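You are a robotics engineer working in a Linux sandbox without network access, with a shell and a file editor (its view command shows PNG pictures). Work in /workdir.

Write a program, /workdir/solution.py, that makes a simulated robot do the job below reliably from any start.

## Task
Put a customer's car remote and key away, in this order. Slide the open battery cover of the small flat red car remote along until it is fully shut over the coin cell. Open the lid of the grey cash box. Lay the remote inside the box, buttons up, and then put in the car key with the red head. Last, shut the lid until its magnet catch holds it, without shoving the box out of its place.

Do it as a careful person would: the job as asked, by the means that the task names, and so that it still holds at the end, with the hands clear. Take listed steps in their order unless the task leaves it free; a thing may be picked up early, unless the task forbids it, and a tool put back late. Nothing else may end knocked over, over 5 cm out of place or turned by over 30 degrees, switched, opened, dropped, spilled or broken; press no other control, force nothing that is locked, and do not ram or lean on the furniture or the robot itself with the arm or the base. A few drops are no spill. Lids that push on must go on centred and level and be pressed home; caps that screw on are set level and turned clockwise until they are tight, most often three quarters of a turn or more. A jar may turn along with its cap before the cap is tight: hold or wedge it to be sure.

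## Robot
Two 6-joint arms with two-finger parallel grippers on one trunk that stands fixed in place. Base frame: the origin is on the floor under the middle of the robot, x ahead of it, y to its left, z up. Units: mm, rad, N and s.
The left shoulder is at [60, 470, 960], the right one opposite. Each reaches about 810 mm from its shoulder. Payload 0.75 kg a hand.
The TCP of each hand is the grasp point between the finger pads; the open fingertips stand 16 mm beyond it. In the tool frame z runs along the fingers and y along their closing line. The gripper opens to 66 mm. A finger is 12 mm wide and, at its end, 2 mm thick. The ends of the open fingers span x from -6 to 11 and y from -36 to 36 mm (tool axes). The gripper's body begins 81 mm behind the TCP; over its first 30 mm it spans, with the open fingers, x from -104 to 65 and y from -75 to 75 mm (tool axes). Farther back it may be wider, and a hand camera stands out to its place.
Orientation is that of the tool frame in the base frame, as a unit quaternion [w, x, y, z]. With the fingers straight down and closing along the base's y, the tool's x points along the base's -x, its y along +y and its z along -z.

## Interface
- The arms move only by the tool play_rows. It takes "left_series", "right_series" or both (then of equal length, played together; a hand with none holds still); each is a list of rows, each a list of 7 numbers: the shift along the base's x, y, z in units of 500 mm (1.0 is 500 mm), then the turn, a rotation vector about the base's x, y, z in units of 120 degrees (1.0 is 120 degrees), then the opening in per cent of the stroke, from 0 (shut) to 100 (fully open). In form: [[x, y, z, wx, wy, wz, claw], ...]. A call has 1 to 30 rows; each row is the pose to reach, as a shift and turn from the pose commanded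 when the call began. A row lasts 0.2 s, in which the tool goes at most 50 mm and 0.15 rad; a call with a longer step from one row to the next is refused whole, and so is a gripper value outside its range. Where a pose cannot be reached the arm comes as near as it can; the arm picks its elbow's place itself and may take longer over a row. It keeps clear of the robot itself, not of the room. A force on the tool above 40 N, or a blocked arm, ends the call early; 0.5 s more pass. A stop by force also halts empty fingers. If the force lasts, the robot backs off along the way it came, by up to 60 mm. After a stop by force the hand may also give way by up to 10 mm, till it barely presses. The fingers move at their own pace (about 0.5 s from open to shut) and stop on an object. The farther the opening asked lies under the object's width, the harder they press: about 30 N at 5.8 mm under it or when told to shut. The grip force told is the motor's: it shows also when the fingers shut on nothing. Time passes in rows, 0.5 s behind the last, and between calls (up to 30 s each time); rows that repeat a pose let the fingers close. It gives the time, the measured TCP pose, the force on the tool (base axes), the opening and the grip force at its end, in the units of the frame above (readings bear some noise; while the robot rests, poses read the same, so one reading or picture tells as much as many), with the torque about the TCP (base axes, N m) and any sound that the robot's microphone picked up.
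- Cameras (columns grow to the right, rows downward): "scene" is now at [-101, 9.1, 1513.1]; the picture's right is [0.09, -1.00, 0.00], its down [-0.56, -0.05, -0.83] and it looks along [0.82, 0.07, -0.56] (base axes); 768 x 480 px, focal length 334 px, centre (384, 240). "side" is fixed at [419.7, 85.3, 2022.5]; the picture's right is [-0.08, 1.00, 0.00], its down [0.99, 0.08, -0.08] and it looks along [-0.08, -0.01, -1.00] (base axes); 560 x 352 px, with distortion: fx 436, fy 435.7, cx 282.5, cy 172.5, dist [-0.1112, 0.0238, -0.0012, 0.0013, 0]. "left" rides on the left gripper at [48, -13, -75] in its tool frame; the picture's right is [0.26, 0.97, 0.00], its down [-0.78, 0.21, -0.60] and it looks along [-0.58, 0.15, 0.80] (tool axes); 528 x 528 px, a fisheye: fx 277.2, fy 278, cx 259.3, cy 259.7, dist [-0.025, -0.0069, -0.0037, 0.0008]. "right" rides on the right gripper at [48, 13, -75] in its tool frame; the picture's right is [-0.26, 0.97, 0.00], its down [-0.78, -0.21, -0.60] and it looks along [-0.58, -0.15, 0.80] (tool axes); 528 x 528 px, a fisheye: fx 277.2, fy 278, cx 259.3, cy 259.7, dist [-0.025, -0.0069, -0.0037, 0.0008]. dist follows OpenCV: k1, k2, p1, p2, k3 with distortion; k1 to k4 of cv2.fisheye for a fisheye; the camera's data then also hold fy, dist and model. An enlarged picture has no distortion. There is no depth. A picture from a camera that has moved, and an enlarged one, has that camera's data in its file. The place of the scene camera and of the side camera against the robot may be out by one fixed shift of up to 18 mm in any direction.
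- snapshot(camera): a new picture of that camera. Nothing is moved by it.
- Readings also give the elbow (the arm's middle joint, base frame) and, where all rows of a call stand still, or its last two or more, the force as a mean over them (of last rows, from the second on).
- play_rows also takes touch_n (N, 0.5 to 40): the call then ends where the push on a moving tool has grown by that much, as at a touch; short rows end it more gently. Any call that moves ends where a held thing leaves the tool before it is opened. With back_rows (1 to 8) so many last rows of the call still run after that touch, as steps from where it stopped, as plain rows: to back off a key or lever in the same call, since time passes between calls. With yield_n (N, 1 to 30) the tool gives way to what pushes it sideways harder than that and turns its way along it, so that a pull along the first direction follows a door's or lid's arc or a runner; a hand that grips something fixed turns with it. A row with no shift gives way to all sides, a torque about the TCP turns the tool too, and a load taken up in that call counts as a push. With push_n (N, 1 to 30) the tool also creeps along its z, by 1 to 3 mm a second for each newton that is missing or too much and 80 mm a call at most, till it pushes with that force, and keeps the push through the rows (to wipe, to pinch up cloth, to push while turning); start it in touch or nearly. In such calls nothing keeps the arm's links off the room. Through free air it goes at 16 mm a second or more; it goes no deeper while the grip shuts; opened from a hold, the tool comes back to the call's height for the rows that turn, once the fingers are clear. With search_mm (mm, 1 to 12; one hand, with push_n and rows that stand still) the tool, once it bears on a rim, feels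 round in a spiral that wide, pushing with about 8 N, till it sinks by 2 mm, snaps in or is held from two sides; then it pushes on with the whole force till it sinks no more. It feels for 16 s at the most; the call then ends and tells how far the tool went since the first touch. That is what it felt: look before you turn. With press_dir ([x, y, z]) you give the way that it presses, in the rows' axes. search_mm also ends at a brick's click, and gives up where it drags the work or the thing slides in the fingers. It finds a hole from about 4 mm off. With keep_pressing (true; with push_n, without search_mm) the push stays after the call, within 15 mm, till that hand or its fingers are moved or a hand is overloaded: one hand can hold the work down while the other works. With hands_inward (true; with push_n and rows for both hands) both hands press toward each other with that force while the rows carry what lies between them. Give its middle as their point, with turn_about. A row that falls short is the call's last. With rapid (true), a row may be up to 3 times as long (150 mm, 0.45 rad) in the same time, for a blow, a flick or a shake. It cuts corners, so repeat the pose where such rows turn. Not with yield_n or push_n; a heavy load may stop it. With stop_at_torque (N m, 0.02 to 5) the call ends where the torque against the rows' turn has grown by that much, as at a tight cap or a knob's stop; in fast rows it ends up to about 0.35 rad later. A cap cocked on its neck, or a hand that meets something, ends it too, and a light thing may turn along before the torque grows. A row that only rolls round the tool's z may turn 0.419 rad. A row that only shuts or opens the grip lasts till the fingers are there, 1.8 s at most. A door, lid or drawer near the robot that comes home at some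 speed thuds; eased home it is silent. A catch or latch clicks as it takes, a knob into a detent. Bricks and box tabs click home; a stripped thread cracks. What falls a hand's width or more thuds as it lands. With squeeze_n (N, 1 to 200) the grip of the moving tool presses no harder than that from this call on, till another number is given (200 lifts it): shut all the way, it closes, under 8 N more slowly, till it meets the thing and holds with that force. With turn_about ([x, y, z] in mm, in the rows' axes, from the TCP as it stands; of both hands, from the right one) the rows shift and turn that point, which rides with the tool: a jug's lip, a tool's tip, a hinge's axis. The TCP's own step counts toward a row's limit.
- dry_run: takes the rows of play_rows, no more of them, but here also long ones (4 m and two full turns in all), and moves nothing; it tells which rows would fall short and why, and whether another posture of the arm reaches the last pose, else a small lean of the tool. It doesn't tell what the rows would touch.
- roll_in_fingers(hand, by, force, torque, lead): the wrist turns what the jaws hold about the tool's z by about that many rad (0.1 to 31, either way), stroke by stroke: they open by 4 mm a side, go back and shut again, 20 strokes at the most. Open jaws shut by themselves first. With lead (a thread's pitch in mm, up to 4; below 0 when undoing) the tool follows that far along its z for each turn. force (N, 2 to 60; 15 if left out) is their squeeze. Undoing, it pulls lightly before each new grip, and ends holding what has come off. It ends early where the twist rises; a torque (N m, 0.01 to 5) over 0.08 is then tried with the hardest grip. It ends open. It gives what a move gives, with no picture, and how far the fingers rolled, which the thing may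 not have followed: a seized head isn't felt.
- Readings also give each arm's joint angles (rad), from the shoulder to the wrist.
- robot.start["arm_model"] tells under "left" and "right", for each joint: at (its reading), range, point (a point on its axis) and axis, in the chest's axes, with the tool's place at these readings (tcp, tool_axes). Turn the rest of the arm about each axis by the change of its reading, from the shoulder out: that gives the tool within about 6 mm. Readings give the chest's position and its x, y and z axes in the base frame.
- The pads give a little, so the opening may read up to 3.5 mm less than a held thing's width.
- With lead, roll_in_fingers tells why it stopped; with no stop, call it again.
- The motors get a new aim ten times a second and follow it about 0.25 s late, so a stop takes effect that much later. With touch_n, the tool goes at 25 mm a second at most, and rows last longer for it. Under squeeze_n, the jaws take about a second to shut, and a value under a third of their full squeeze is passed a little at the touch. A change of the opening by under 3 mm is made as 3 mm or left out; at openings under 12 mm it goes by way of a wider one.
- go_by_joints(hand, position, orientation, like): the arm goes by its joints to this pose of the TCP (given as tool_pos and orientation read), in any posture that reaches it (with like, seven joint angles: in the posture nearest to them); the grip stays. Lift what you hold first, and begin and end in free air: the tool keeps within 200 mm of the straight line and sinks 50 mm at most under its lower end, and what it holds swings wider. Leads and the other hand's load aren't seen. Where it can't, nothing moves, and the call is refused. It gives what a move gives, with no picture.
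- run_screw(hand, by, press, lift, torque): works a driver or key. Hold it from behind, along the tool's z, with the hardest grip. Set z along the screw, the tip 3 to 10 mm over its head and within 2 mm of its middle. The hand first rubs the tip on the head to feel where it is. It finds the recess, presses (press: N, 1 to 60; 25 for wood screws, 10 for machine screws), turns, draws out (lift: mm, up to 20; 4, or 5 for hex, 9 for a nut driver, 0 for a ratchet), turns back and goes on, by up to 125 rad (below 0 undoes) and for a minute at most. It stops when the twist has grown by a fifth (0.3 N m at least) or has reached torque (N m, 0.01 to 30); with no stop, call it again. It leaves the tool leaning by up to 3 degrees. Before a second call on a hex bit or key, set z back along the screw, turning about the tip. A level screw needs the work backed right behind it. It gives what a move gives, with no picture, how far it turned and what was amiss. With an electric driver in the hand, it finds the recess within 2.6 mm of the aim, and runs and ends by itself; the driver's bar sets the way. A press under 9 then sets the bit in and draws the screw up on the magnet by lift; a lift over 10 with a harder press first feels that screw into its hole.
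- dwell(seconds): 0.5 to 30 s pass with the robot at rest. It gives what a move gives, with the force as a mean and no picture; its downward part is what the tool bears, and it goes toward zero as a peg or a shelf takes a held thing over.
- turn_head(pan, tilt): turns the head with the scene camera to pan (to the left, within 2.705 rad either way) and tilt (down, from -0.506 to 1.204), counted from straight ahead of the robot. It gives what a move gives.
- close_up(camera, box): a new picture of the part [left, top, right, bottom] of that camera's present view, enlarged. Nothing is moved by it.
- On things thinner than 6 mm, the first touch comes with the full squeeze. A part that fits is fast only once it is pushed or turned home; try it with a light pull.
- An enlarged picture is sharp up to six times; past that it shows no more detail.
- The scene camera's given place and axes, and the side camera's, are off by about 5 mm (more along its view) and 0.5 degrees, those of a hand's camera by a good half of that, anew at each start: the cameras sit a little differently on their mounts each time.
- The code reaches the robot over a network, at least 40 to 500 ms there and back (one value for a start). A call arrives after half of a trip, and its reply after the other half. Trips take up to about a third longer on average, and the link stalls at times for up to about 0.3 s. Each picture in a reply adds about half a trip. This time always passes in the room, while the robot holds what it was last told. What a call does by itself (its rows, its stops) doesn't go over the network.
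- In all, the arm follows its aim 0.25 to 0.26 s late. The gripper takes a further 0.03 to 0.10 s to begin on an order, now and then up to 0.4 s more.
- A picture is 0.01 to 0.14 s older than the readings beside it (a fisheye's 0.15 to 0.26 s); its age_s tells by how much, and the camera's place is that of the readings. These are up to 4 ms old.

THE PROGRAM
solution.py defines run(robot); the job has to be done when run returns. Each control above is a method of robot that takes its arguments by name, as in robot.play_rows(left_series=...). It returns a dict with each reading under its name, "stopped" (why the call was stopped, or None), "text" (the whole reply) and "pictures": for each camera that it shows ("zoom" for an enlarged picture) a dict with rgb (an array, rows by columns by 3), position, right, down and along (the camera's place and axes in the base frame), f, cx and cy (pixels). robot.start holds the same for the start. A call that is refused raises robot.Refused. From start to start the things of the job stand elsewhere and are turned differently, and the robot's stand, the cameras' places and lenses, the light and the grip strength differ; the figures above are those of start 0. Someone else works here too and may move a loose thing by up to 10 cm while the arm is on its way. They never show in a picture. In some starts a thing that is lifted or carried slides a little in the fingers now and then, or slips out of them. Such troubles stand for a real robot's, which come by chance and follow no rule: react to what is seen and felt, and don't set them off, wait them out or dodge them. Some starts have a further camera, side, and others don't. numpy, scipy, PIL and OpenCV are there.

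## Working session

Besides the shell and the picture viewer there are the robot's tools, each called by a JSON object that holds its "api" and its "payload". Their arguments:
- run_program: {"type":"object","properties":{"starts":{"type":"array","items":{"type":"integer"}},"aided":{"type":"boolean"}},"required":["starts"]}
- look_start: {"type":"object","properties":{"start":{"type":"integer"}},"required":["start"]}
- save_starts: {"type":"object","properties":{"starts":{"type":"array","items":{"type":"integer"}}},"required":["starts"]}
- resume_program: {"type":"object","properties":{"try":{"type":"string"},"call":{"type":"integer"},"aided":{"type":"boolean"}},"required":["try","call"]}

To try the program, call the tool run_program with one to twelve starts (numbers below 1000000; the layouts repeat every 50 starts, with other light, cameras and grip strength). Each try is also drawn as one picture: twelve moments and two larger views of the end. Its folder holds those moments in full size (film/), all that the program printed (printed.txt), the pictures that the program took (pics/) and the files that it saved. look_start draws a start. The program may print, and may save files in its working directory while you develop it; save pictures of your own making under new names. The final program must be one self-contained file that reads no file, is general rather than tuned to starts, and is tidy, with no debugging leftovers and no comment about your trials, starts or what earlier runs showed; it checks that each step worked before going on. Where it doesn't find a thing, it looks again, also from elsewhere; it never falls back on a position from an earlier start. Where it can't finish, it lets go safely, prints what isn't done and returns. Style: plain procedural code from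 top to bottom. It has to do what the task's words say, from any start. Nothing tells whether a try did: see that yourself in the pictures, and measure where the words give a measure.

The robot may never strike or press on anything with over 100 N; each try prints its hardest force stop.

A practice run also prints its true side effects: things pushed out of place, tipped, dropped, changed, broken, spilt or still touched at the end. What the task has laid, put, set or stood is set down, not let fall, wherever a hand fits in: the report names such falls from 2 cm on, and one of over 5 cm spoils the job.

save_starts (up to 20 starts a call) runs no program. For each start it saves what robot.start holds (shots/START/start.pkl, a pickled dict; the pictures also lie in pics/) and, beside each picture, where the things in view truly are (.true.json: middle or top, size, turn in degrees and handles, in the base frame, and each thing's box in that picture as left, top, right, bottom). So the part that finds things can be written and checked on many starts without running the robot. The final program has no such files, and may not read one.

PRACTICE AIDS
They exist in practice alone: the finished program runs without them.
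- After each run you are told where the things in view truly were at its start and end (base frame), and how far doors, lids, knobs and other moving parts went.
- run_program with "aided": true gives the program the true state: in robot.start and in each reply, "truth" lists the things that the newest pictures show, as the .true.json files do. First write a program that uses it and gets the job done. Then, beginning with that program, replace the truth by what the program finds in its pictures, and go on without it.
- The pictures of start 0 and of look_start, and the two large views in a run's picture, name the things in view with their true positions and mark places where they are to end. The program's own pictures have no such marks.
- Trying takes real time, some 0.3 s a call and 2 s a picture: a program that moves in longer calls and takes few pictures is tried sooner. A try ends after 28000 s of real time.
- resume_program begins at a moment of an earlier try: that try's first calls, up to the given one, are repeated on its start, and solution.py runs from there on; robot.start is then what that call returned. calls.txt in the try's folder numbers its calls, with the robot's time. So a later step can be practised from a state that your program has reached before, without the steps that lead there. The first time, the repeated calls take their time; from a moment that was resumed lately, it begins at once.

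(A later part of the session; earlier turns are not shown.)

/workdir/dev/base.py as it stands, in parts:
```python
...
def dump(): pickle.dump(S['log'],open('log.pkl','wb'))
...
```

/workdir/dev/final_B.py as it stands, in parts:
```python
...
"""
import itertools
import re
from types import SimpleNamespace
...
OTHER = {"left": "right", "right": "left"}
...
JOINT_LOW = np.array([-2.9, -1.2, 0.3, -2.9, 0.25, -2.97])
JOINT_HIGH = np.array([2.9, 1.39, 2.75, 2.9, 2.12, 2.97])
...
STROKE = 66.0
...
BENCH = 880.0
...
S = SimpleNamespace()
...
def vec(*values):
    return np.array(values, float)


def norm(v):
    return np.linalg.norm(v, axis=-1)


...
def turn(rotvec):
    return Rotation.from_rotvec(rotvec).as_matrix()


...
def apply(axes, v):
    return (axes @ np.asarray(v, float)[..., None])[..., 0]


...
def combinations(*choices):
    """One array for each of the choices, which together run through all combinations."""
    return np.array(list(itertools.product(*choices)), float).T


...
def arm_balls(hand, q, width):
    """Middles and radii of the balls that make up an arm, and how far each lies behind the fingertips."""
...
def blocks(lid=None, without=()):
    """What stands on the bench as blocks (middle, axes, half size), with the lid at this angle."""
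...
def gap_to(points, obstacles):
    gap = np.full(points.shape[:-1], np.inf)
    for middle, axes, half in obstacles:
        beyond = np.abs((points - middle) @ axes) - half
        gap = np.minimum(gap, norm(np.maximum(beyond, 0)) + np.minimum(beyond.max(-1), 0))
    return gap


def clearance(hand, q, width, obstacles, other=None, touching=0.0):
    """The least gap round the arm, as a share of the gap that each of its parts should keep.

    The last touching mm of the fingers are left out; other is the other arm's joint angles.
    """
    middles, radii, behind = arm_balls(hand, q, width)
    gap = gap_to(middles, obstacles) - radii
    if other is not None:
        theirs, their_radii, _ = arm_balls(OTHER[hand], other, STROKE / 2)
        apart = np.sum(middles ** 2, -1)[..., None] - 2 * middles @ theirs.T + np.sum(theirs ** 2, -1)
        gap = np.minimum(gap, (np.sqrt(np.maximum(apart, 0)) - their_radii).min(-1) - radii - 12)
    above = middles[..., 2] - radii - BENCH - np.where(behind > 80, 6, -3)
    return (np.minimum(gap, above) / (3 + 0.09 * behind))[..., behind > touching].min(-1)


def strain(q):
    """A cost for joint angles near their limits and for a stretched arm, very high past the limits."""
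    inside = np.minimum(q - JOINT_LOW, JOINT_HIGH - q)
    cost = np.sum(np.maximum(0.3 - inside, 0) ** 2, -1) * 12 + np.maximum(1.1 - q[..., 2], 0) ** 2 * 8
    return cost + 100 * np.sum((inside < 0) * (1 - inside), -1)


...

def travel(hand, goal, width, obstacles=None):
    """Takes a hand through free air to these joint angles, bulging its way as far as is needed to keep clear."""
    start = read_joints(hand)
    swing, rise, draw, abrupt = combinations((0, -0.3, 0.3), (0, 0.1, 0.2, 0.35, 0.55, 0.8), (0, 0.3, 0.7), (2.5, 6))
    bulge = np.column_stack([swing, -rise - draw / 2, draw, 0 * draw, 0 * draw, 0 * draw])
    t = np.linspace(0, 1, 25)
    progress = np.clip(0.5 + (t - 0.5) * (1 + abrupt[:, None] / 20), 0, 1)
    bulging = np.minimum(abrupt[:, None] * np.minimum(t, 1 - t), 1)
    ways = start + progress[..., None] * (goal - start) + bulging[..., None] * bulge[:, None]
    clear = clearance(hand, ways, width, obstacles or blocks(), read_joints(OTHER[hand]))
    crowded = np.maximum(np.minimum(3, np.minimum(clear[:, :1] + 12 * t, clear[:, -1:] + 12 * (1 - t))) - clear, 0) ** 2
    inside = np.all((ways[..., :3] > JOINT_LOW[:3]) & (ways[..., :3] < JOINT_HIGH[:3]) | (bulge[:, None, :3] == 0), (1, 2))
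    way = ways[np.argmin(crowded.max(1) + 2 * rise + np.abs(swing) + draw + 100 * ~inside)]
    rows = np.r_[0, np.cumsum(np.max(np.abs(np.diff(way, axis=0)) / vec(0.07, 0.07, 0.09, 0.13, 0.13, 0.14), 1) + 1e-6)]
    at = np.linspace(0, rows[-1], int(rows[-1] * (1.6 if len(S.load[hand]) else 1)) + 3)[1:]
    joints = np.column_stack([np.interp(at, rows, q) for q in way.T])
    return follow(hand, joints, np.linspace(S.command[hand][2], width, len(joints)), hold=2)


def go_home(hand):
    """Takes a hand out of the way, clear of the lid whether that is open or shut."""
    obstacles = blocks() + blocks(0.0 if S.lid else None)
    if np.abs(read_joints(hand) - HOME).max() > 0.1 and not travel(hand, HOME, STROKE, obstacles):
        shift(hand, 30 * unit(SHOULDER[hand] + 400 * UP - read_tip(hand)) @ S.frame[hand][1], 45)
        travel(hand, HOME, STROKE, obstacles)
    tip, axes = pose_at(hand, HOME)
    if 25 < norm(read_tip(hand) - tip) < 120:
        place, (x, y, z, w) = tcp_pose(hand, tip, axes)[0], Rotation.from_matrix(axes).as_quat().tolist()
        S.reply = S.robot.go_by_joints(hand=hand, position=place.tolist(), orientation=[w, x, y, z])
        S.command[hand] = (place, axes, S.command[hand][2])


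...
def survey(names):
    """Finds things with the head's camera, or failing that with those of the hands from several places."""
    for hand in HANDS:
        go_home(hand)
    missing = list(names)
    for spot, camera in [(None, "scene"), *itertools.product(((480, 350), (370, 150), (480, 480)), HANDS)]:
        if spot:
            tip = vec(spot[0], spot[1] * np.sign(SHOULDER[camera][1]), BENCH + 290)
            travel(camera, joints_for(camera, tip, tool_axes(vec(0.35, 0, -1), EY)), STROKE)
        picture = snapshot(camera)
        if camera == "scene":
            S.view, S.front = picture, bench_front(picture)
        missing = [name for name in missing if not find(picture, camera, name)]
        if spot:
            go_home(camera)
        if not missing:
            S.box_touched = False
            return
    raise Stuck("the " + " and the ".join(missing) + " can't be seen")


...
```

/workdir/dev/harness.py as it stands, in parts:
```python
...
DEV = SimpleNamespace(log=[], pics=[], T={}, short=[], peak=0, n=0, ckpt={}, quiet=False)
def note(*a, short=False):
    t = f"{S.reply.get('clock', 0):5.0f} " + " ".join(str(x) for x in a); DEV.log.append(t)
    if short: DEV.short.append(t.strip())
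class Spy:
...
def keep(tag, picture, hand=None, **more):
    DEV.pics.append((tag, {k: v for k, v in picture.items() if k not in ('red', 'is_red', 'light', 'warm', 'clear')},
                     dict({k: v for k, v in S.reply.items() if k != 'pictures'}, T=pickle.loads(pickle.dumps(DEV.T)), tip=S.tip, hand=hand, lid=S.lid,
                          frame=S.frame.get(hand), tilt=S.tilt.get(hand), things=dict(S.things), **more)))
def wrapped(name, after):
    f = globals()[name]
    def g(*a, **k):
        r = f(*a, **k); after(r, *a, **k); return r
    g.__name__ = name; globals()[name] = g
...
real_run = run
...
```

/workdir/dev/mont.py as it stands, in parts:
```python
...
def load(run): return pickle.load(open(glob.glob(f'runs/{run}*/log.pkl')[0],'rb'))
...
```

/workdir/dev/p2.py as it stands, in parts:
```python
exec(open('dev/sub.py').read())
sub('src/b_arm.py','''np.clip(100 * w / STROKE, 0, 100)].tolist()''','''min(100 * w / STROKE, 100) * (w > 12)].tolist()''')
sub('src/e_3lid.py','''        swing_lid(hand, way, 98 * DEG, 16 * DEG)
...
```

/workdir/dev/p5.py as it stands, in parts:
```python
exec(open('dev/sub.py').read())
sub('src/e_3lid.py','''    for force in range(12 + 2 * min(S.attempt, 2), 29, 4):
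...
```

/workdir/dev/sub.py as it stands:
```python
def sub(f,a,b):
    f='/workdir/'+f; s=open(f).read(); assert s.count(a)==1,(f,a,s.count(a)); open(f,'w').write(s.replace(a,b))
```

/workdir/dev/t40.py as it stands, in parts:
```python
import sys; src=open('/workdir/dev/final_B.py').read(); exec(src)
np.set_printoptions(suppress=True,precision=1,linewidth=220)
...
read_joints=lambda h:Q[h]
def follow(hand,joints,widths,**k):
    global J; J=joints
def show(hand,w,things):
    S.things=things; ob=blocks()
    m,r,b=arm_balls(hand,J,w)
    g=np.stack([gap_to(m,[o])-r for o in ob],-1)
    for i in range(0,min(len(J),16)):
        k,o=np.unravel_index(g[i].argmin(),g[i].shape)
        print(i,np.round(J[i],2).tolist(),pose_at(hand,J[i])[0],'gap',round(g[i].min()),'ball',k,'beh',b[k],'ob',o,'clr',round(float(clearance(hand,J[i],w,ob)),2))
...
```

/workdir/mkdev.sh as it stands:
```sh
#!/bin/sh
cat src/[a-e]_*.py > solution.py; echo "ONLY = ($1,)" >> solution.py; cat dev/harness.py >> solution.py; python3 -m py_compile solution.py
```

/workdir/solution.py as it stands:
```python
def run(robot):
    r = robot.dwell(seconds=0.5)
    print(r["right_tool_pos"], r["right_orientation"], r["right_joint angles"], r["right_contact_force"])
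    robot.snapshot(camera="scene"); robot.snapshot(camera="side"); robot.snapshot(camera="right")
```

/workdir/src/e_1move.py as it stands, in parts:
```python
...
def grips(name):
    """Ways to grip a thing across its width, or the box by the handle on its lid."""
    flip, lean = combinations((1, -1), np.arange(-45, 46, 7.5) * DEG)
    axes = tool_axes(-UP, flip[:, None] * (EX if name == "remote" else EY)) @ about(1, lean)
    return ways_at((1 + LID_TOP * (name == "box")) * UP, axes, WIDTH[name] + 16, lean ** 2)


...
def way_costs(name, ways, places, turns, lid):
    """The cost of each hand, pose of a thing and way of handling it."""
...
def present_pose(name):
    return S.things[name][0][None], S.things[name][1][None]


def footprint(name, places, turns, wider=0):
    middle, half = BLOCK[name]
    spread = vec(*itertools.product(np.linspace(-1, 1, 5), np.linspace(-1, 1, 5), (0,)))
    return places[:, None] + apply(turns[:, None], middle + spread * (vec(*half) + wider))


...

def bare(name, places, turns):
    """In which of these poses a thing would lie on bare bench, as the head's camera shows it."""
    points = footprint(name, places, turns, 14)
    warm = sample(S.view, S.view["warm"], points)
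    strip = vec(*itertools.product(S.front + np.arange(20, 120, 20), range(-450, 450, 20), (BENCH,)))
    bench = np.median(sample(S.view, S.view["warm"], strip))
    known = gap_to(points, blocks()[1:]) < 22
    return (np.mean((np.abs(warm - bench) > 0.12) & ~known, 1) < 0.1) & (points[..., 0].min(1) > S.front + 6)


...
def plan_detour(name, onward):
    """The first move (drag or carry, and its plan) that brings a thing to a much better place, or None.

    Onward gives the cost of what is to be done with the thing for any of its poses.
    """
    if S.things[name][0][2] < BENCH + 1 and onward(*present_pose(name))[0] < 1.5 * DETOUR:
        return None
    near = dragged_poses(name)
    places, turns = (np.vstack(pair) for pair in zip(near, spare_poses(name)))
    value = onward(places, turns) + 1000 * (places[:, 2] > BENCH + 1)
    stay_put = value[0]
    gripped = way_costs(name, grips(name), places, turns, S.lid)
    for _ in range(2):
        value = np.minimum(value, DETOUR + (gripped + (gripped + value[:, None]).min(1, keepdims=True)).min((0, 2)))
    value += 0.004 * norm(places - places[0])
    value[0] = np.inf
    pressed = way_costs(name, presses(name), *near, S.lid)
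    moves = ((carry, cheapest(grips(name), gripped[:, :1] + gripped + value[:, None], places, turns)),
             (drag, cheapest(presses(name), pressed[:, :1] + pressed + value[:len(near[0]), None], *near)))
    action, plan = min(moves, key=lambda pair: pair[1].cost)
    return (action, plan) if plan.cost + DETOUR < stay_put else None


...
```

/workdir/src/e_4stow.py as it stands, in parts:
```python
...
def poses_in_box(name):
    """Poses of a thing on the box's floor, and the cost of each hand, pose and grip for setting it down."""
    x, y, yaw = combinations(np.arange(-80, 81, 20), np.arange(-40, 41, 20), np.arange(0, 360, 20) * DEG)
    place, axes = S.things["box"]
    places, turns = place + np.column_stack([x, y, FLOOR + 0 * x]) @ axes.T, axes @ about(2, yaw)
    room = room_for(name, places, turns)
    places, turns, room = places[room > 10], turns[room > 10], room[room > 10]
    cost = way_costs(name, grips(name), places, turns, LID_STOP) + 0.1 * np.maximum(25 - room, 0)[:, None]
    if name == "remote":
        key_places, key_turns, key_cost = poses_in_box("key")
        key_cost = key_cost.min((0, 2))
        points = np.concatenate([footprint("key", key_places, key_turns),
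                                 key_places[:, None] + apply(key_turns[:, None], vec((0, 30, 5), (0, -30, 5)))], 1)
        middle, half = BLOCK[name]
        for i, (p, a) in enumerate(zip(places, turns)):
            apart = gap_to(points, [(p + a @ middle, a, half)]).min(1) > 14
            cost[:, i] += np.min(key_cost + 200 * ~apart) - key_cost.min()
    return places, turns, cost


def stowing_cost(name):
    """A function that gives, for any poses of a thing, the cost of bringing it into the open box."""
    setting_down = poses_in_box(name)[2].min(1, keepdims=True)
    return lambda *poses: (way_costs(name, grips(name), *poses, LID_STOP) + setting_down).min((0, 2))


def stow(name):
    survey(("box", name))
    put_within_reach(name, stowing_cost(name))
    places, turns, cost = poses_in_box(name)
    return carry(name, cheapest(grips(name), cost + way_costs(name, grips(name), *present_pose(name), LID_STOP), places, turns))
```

```bash
cd /workdir && cp -r src dev/src_B && cat > /tmp/ed.py <<'EOF'
exec(open('dev/sub.py').read())
s=open('src/b_arm.py').read()
a=s.index('def clearance('); b=s.index('def strain(')
s=s[:a]+'''def gaps_round(hand, middles, radii, behind, obstacles, other):
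    """The gaps of an arm's balls to the bench, to each obstacle and to the other arm at its joint angles, in turn."""
    yield middles[..., 2] - radii - BENCH - np.where(behind > 80, 6, -3)
    for obstacle in obstacles:
        yield gap_to(middles, [obstacle]) - radii
    if other is not None:
        theirs, their_radii, _ = arm_balls(OTHER[hand], other, STROKE / 2)
        apart = np.sum(middles ** 2, -1)[..., None] - 2 * middles @ theirs.T + np.sum(theirs ** 2, -1)
        yield (np.sqrt(np.maximum(apart, 0)) - their_radii).min(-1) - radii - 12


def clearance(hand, q, width, obstacles, other=None, touching=0.0):
    """The least gap round the arm, as a share of the gap that each of its parts should keep.

    The last touching mm of the fingers are left out; other is the other arm's joint angles.
    """
    middles, radii, behind = arm_balls(hand, q, width)
    gap = functools.reduce(np.minimum, gaps_round(hand, middles, radii, behind, obstacles, other))
    return (gap / (3 + 0.09 * behind))[..., behind > touching].min(-1)


'''+s[b:]
a=s.index('def travel('); b=s.index('def go_home(')
s=s[:a]+'''def room_lacking(hand, ways, width, obstacles):
    """The share of its due room that a travelling arm lacks at each point of these ways.

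    Near either end of a way, each part of the arm is due little more room than it has there.
    """
    middles, radii, behind = arm_balls(hand, ways, np.linspace(S.command[hand][2], width, ways.shape[1]))
    gone, to_go = (norm(middles - middles[:, [end]]) / 4 for end in (0, -1))
    full, lack = np.maximum(9 + 0.27 * behind, 32), 0
    for gap in gaps_round(hand, middles, radii, behind, obstacles, read_joints(OTHER[hand])):
        lack = np.maximum(lack, np.minimum(np.minimum(gap[:, :1] + gone, gap[:, -1:] + to_go), full) - gap)
    return (lack / full).max(-1)


def plan_travel(hand, goal, width, obstacles):
    """Joint angles along the best of several bulging ways to the goal, bent further where it is still cramped."""
    start, t = read_joints(hand), np.linspace(0, 1, 33)
    low, high = np.min([JOINT_LOW, start, goal], 0), np.max([JOINT_HIGH, start, goal], 0)
    swing, rise, draw, abrupt = combinations((0, -0.3, 0.3), (0, 0.1, 0.2, 0.35, 0.55, 0.8), (0, 0.3, 0.7), (2.5, 6))
    bulge = np.column_stack([swing, -rise - draw / 2, draw, 0 * draw, 0 * draw, 0 * draw])
    progress = np.clip(0.5 + (t - 0.5) * (1 + abrupt[:, None] / 20), 0, 1)
    inward = np.minimum(t, 1 - t)[:, None]
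    ways = start + progress[..., None] * (goal - start) + np.minimum(abrupt[:, None, None] * inward, 1) * bulge[:, None]
    ways = np.clip(ways, low, high)
    lack = room_lacking(hand, ways, width, obstacles)
    way, bent = ways[np.argmin(12 * lack.max(1) ** 2 + 2 * rise + np.abs(swing) + draw)], []
    for _ in range(25):
        lack, *nudged = room_lacking(hand, way + 0.01 * (inward > 0) * np.eye(7, 6, -1)[:, None], width, obstacles)
        bent.append((lack.max(), way))
        if lack.max() < 0.1:
            break
        slope = (nudged - lack).T / 0.01
        step = lack[:, None] * slope / (np.sum(slope ** 2, 1, keepdims=True) + 10)
        way = np.clip(way - np.minimum(16 * inward, 1) * gaussian_filter1d(step, 1.5, axis=0), low, high)
    return min(bent, key=lambda pair: pair[0])[1]


def travel(hand, goal, width, obstacles=None):
    """Takes a hand through free air to these joint angles, more slowly with a load."""
    way = plan_travel(hand, goal, width, obstacles or blocks())
    rows = np.r_[0, np.cumsum(np.max(np.abs(np.diff(way, axis=0)) / vec(0.07, 0.07, 0.09, 0.13, 0.13, 0.14), 1) + 1e-6)]
    at = np.linspace(0, rows[-1], int(rows[-1] * (1.6 if len(S.load[hand]) else 1)) + 3)[1:]
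    joints = np.column_stack([np.interp(at, rows, q) for q in way.T])
    return follow(hand, joints, np.linspace(S.command[hand][2], width, len(joints)), hold=2)


'''+s[b:]
open('src/b_arm.py','w').write(s)
sub('src/a_head.py','import itertools\n','import functools\nimport itertools\n')
sub('src/d_find.py','            S.box_touched = False\n','            S.box_touched = S.lid > 0\n')
EOF
python3 /tmp/ed.py; cat src/[a-e]_*.py > /tmp/cur.py; sed -i "s#/workdir/dev/final_B.py#/tmp/cur.py#; s#range(0,min(len(J),16))#range(0,len(J),3)#" dev/t40.py; time OMP_NUM_THREADS=1 python3 dev/t40.py | cut -c1-130
```

```text
[0.3, 0.4, 1.54, 0.73, 1.32, 1.34] [0.97, 0.77, 0.94, -0.45, 1.25, -1.94] [0.83, -0.01, 1.69, 0.29, 1.22, 0.2] [0.55, -0.03, 1.29,
[ 394.  -221.9  969.5] [[-0.2  1.  -0.2]
 [ 0.7  0.3  0.6]
 [ 0.6 -0.  -0.8]]
0 [0.3, 0.35, 1.57, 0.72, 1.33, 1.34] [ 384.8 -226.   977.2] gap -13 ball 48 beh 51.8559391193529 ob 5 clr -1.66
3 [0.3, 0.23, 1.66, 0.69, 1.34, 1.34] [ 356.2 -239.   997.2] gap -3 ball 48 beh 51.8559391193529 ob 5 clr -0.45
6 [0.31, 0.1, 1.74, 0.67, 1.35, 1.34] [ 324.1 -247.6 1012.7] gap 30 ball 48 beh 51.8559391193529 ob 5 clr 3.94
9 [0.35, -0.03, 1.84, 0.67, 1.36, 1.34] [ 286.4 -249.7 1023. ] gap 58 ball 35 beh 109.0 ob 5 clr 4.49
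12 [0.43, -0.16, 1.95, 0.7, 1.34, 1.33] [ 236.9 -240.3 1027.2] gap 72 ball 35 beh 109.0 ob 5 clr 5.59
15 [0.51, -0.29, 2.06, 0.71, 1.33, 1.29] [ 189.8 -240.6 1025.8] gap 102 ball 29 beh 109.0 ob 5 clr 7.96
18 [0.6, -0.42, 2.16, 0.67, 1.32, 1.17] [ 149.4 -251.1 1019.1] gap 141 ball 29 beh 109.0 ob 5 clr 9.51
21 [0.68, -0.46, 2.17, 0.59, 1.32, 0.93] [ 136.7 -259.  1014.2] gap 151 ball 43 beh 139.0 ob 5 clr 9.72
24 [0.73, -0.43, 2.12, 0.5, 1.31, 0.67] [ 145.2 -259.5 1015.2] gap 121 ball 43 beh 139.0 ob 5 clr 7.78
27 [0.78, -0.4, 2.07, 0.41, 1.31, 0.42] [ 155.  -258.8 1017.7] gap 110 ball 43 beh 139.0 ob 5 clr 7.07
30 [0.84, -0.37, 2.02, 0.31, 1.31, 0.16] [ 165.6 -256.7 1021.6] gap 111 ball 42 beh 139.0 ob 5 clr 7.17
33 [0.89, -0.34, 1.97, 0.22, 1.31, -0.1] [ 176.9 -252.9 1027.1] gap 127 ball 42 beh 139.0 ob 5 clr 8.16
36 [0.94, -0.32, 1.92, 0.13, 1.31, -0.35] [ 188.3 -247.4 1034.2] gap 131 ball 60 beh 6.439925945753295 ob 5 clr 9.86
39 [1.0, -0.29, 1.87, 0.04, 1.3, -0.61] [ 199.7 -240.1 1042.9] gap 127 ball 24 beh 109.0 ob 5 clr 9.93
42 [1.05, -0.26, 1.82, -0.05, 1.3, -0.87] [ 210.5 -231.1 1053.2] gap 109 ball 58 beh 52.05538660394906 ob 5 clr 10.12
45 [1.1, -0.23, 1.77, -0.15, 1.3, -1.12] [ 220.6 -220.4 1065.2] gap 89 ball 58 beh 52.05538660394906 ob 5 clr 10.55
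48 [1.15, -0.2, 1.72, -0.24, 1.3, -1.38] [ 229.5 -208.2 1078.8] gap 74 ball 58 beh 52.05538660394906 ob 5 clr 9.57
51 [1.21, -0.17, 1.67, -0.33, 1.29, -1.64] [ 237.  -194.5 1093.9] gap 69 ball 58 beh 52.05538660394906 ob 5 clr 8.93
54 [1.21, -0.05, 1.55, -0.4, 1.29, -1.82] [ 260.5 -164.7 1100.5] gap 46 ball 48 beh 51.8559391193529 ob 5 clr 5.95
57 [1.19, 0.08, 1.44, -0.43, 1.29, -1.92] [ 286.  -137.5 1096.1] gap 34 ball 48 beh 51.8559391193529 ob 5 clr 4.45
60 [1.16, 0.2, 1.34, -0.44, 1.29, -1.95] [ 313.4 -114.8 1082.5] gap 40 ball 48 beh 51.8559391193529 ob 5 clr 5.25
63 [1.12, 0.33, 1.24, -0.45, 1.29, -1.96] [ 342.5  -96.  1062.6] gap 45 ball 48 beh 51.8559391193529 ob 5 clr 5.84
66 [1.07, 0.46, 1.14, -0.45, 1.29, -1.96] [ 372.9  -81.4 1037.2] gap 43 ball 48 beh 51.8559391193529 ob 5 clr 4.21
69 [1.03, 0.59, 1.04, -0.45, 1.29, -1.96] [ 403.8  -71.  1007.4] gap 37 ball 48 beh 51.8559391193529 ob 5 clr 3.61
72 [0.99, 0.72, 0.94, -0.45, 1.29, -1.96] [434.4 -65.1 973.7] gap 15 ball 48 beh 51.8559391193529 ob 2 clr 1.98
home
0 [0.97, 0.7, 0.94, -0.45, 1.25, -1.94] [444.3 -64.5 982.3] gap 39 ball 35 beh 109.0 ob 5 clr 3.01
3 [0.97, 0.5, 0.94, -0.45, 1.25, -1.94] [ 435.6  -77.2 1091.4] gap 52 ball 6 beh 50.0 ob 5 clr 4.79
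6 [0.95, 0.3, 0.95, -0.44, 1.26, -1.89] [ 420.4 -117.9 1187.8] gap 82 ball 1 beh 1.5 ob 5 clr 9.64
9 [0.85, 0.1, 1.0, -0.39, 1.33, -1.7] [ 406.4 -197.5 1249.8] gap 135 ball 1 beh 1.5 ob 5 clr 12.52
12 [0.65, -0.08, 1.09, -0.3, 1.46, -1.3] [ 383.6 -303.9 1264. ] gap 177 ball 1 beh 1.5 ob 5 clr 14.83
15 [0.45, -0.27, 1.18, -0.21, 1.59, -0.9] [ 333.  -387.7 1268. ] gap 232 ball 1 beh 1.5 ob 5 clr 14.66
18 [0.25, -0.46, 1.27, -0.12, 1.72, -0.5] [ 264.9 -443.1 1262.1] gap 282 ball 1 beh 1.5 ob 5 clr 13.76
21 [0.05, -0.61, 1.37, -0.02, 1.86, -0.1] [ 200.7 -467.7 1242. ] gap 314 ball 1 beh 1.5 ob 5 clr 12.72
24 [0.0, -0.41, 1.39, 0.0, 1.89, 0.0] [ 246.  -470.  1198.9] gap 274 ball 1 beh 1.5 ob 5 clr 14.04
27 [0.0, -0.21, 1.39, 0.0, 1.89, 0.0] [ 289.7 -470.  1157.2] gap 239 ball 5 beh 30.0 ob 5 clr 14.86
true
0 [0.97, 0.7, 0.94, -0.45, 1.25, -1.94] [444.3 -64.5 982.3] gap 13 ball 35 beh 109.0 ob 5 clr 1.03
3 [0.97, 0.5, 0.94, -0.45, 1.25, -1.94] [ 435.6  -77.2 1091.4] gap 31 ball 7 beh 50.0 ob 5 clr 3.74
6 [0.95, 0.3, 0.95, -0.44, 1.26, -1.89] [ 420.4 -117.9 1187.8] gap 74 ball 1 beh 1.5 ob 7 clr 9.52
9 [0.85, 0.1, 1.0, -0.39, 1.33, -1.7] [ 406.4 -197.5 1249.8] gap 142 ball 1 beh 1.5 ob 5 clr 12.62
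12 [0.65, -0.08, 1.09, -0.3, 1.46, -1.3] [ 383.6 -303.9 1264. ] gap 194 ball 1 beh 1.5 ob 5 clr 15.07
15 [0.45, -0.27, 1.18, -0.21, 1.59, -0.9] [ 333.  -387.7 1268. ] gap 250 ball 1 beh 1.5 ob 5 clr 14.66
18 [0.25, -0.46, 1.27, -0.12, 1.72, -0.5] [ 264.9 -443.1 1262.1] gap 298 ball 1 beh 1.5 ob 5 clr 13.76
21 [0.05, -0.61, 1.37, -0.02, 1.86, -0.1] [ 200.7 -467.7 1242. ] gap 328 ball 1 beh 1.5 ob 5 clr 12.72
24 [0.0, -0.41, 1.39, 0.0, 1.89, 0.0] [ 246.  -470.  1198.9] gap 292 ball 1 beh 1.5 ob 5 clr 14.04
27 [0.0, -0.21, 1.39, 0.0, 1.89, 0.0] [ 289.7 -470.  1157.2] gap 261 ball 5 beh 30.0 ob 5 clr 14.86
real	0m2.054s
user	0m1.434s
sys	0m0.504s
```

```bash
cd /workdir && cat > /tmp/ed.py <<'EOF'
exec(open('dev/sub.py').read())
sub('src/e_1move.py','''def bare(name, places, turns):''','''def grip_costs(name, places, turns, lid):
    """The cost of each hand, pose and grip for lifting a thing or setting it down, with the room that it needs itself."""
    ways = grips(name)
    lifts = apply(turns[:, None, None], vec(CARRY / 2, CARRY)[:, None] * ways.away[:, None])
    room = gap_to(footprint(name, places, turns)[:, None, None, ::2] + lifts[..., None, :], blocks(lid, without=(name,)))
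    return way_costs(name, ways, places, turns, lid) + 0.025 * np.maximum(16 - room.min((2, 3)), 0) ** 2


def bare(name, places, turns):''')
sub('src/e_1move.py','way_costs(name, grips(name), places, turns, S.lid)','grip_costs(name, places, turns, S.lid)')
sub('src/e_4stow.py','way_costs(name, grips(name), places, turns, LID_STOP)','grip_costs(name, places, turns, LID_STOP)')
sub('src/e_4stow.py','way_costs(name, grips(name), *poses, LID_STOP)','grip_costs(name, *poses, LID_STOP)')
sub('src/e_4stow.py','way_costs(name, grips(name), *present_pose(name), LID_STOP)','grip_costs(name, *present_pose(name), LID_STOP)')
EOF
python3 /tmp/ed.py
cat >> dev/harness.py <<'EOF'
DEV.travels = []
def after_plan(way, hand, goal, width, obstacles):
    lack = room_lacking(hand, way[None], width, obstacles)[0]
    DEV.travels.append(dict(hand=hand, way=way, goal=goal, width=width, w0=S.command[hand][2], obstacles=obstacles, load=dict(S.load), tip=S.tip, other=read_joints(OTHER[hand]), lack=lack, clock=S.reply.get('clock')))
    pickle.dump(DEV.travels, open('travels.pkl', 'wb'))
    if lack.max() > 0.35: note('CRAMP', hand[0], round(lack.max(), 2), int(lack.argmax()), short=True)
wrapped('plan_travel', after_plan)
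def run(robot):
    try: real_run(Spy(robot))
    except Exception: DEV.short.append(traceback.format_exc()[-600:])
    open('log.txt', 'w').write("\n".join(DEV.log) + "\n"); pickle.dump(DEV.pics, open('log.pkl', 'wb')); pickle.dump(DEV.ckpt, open('ckpt.pkl', 'wb'))
    open('short.txt', 'w').write("; ".join(DEV.short))
    print("; ".join(s for s in DEV.short if any(k in s for k in ('CRAMP', 'STOP', 'SHORT', 'False', 'Trace', 'Error', 'NONE'))))
EOF
sh mkdev.sh 0,1,2,3,4,5
```

```text
(no output)
```

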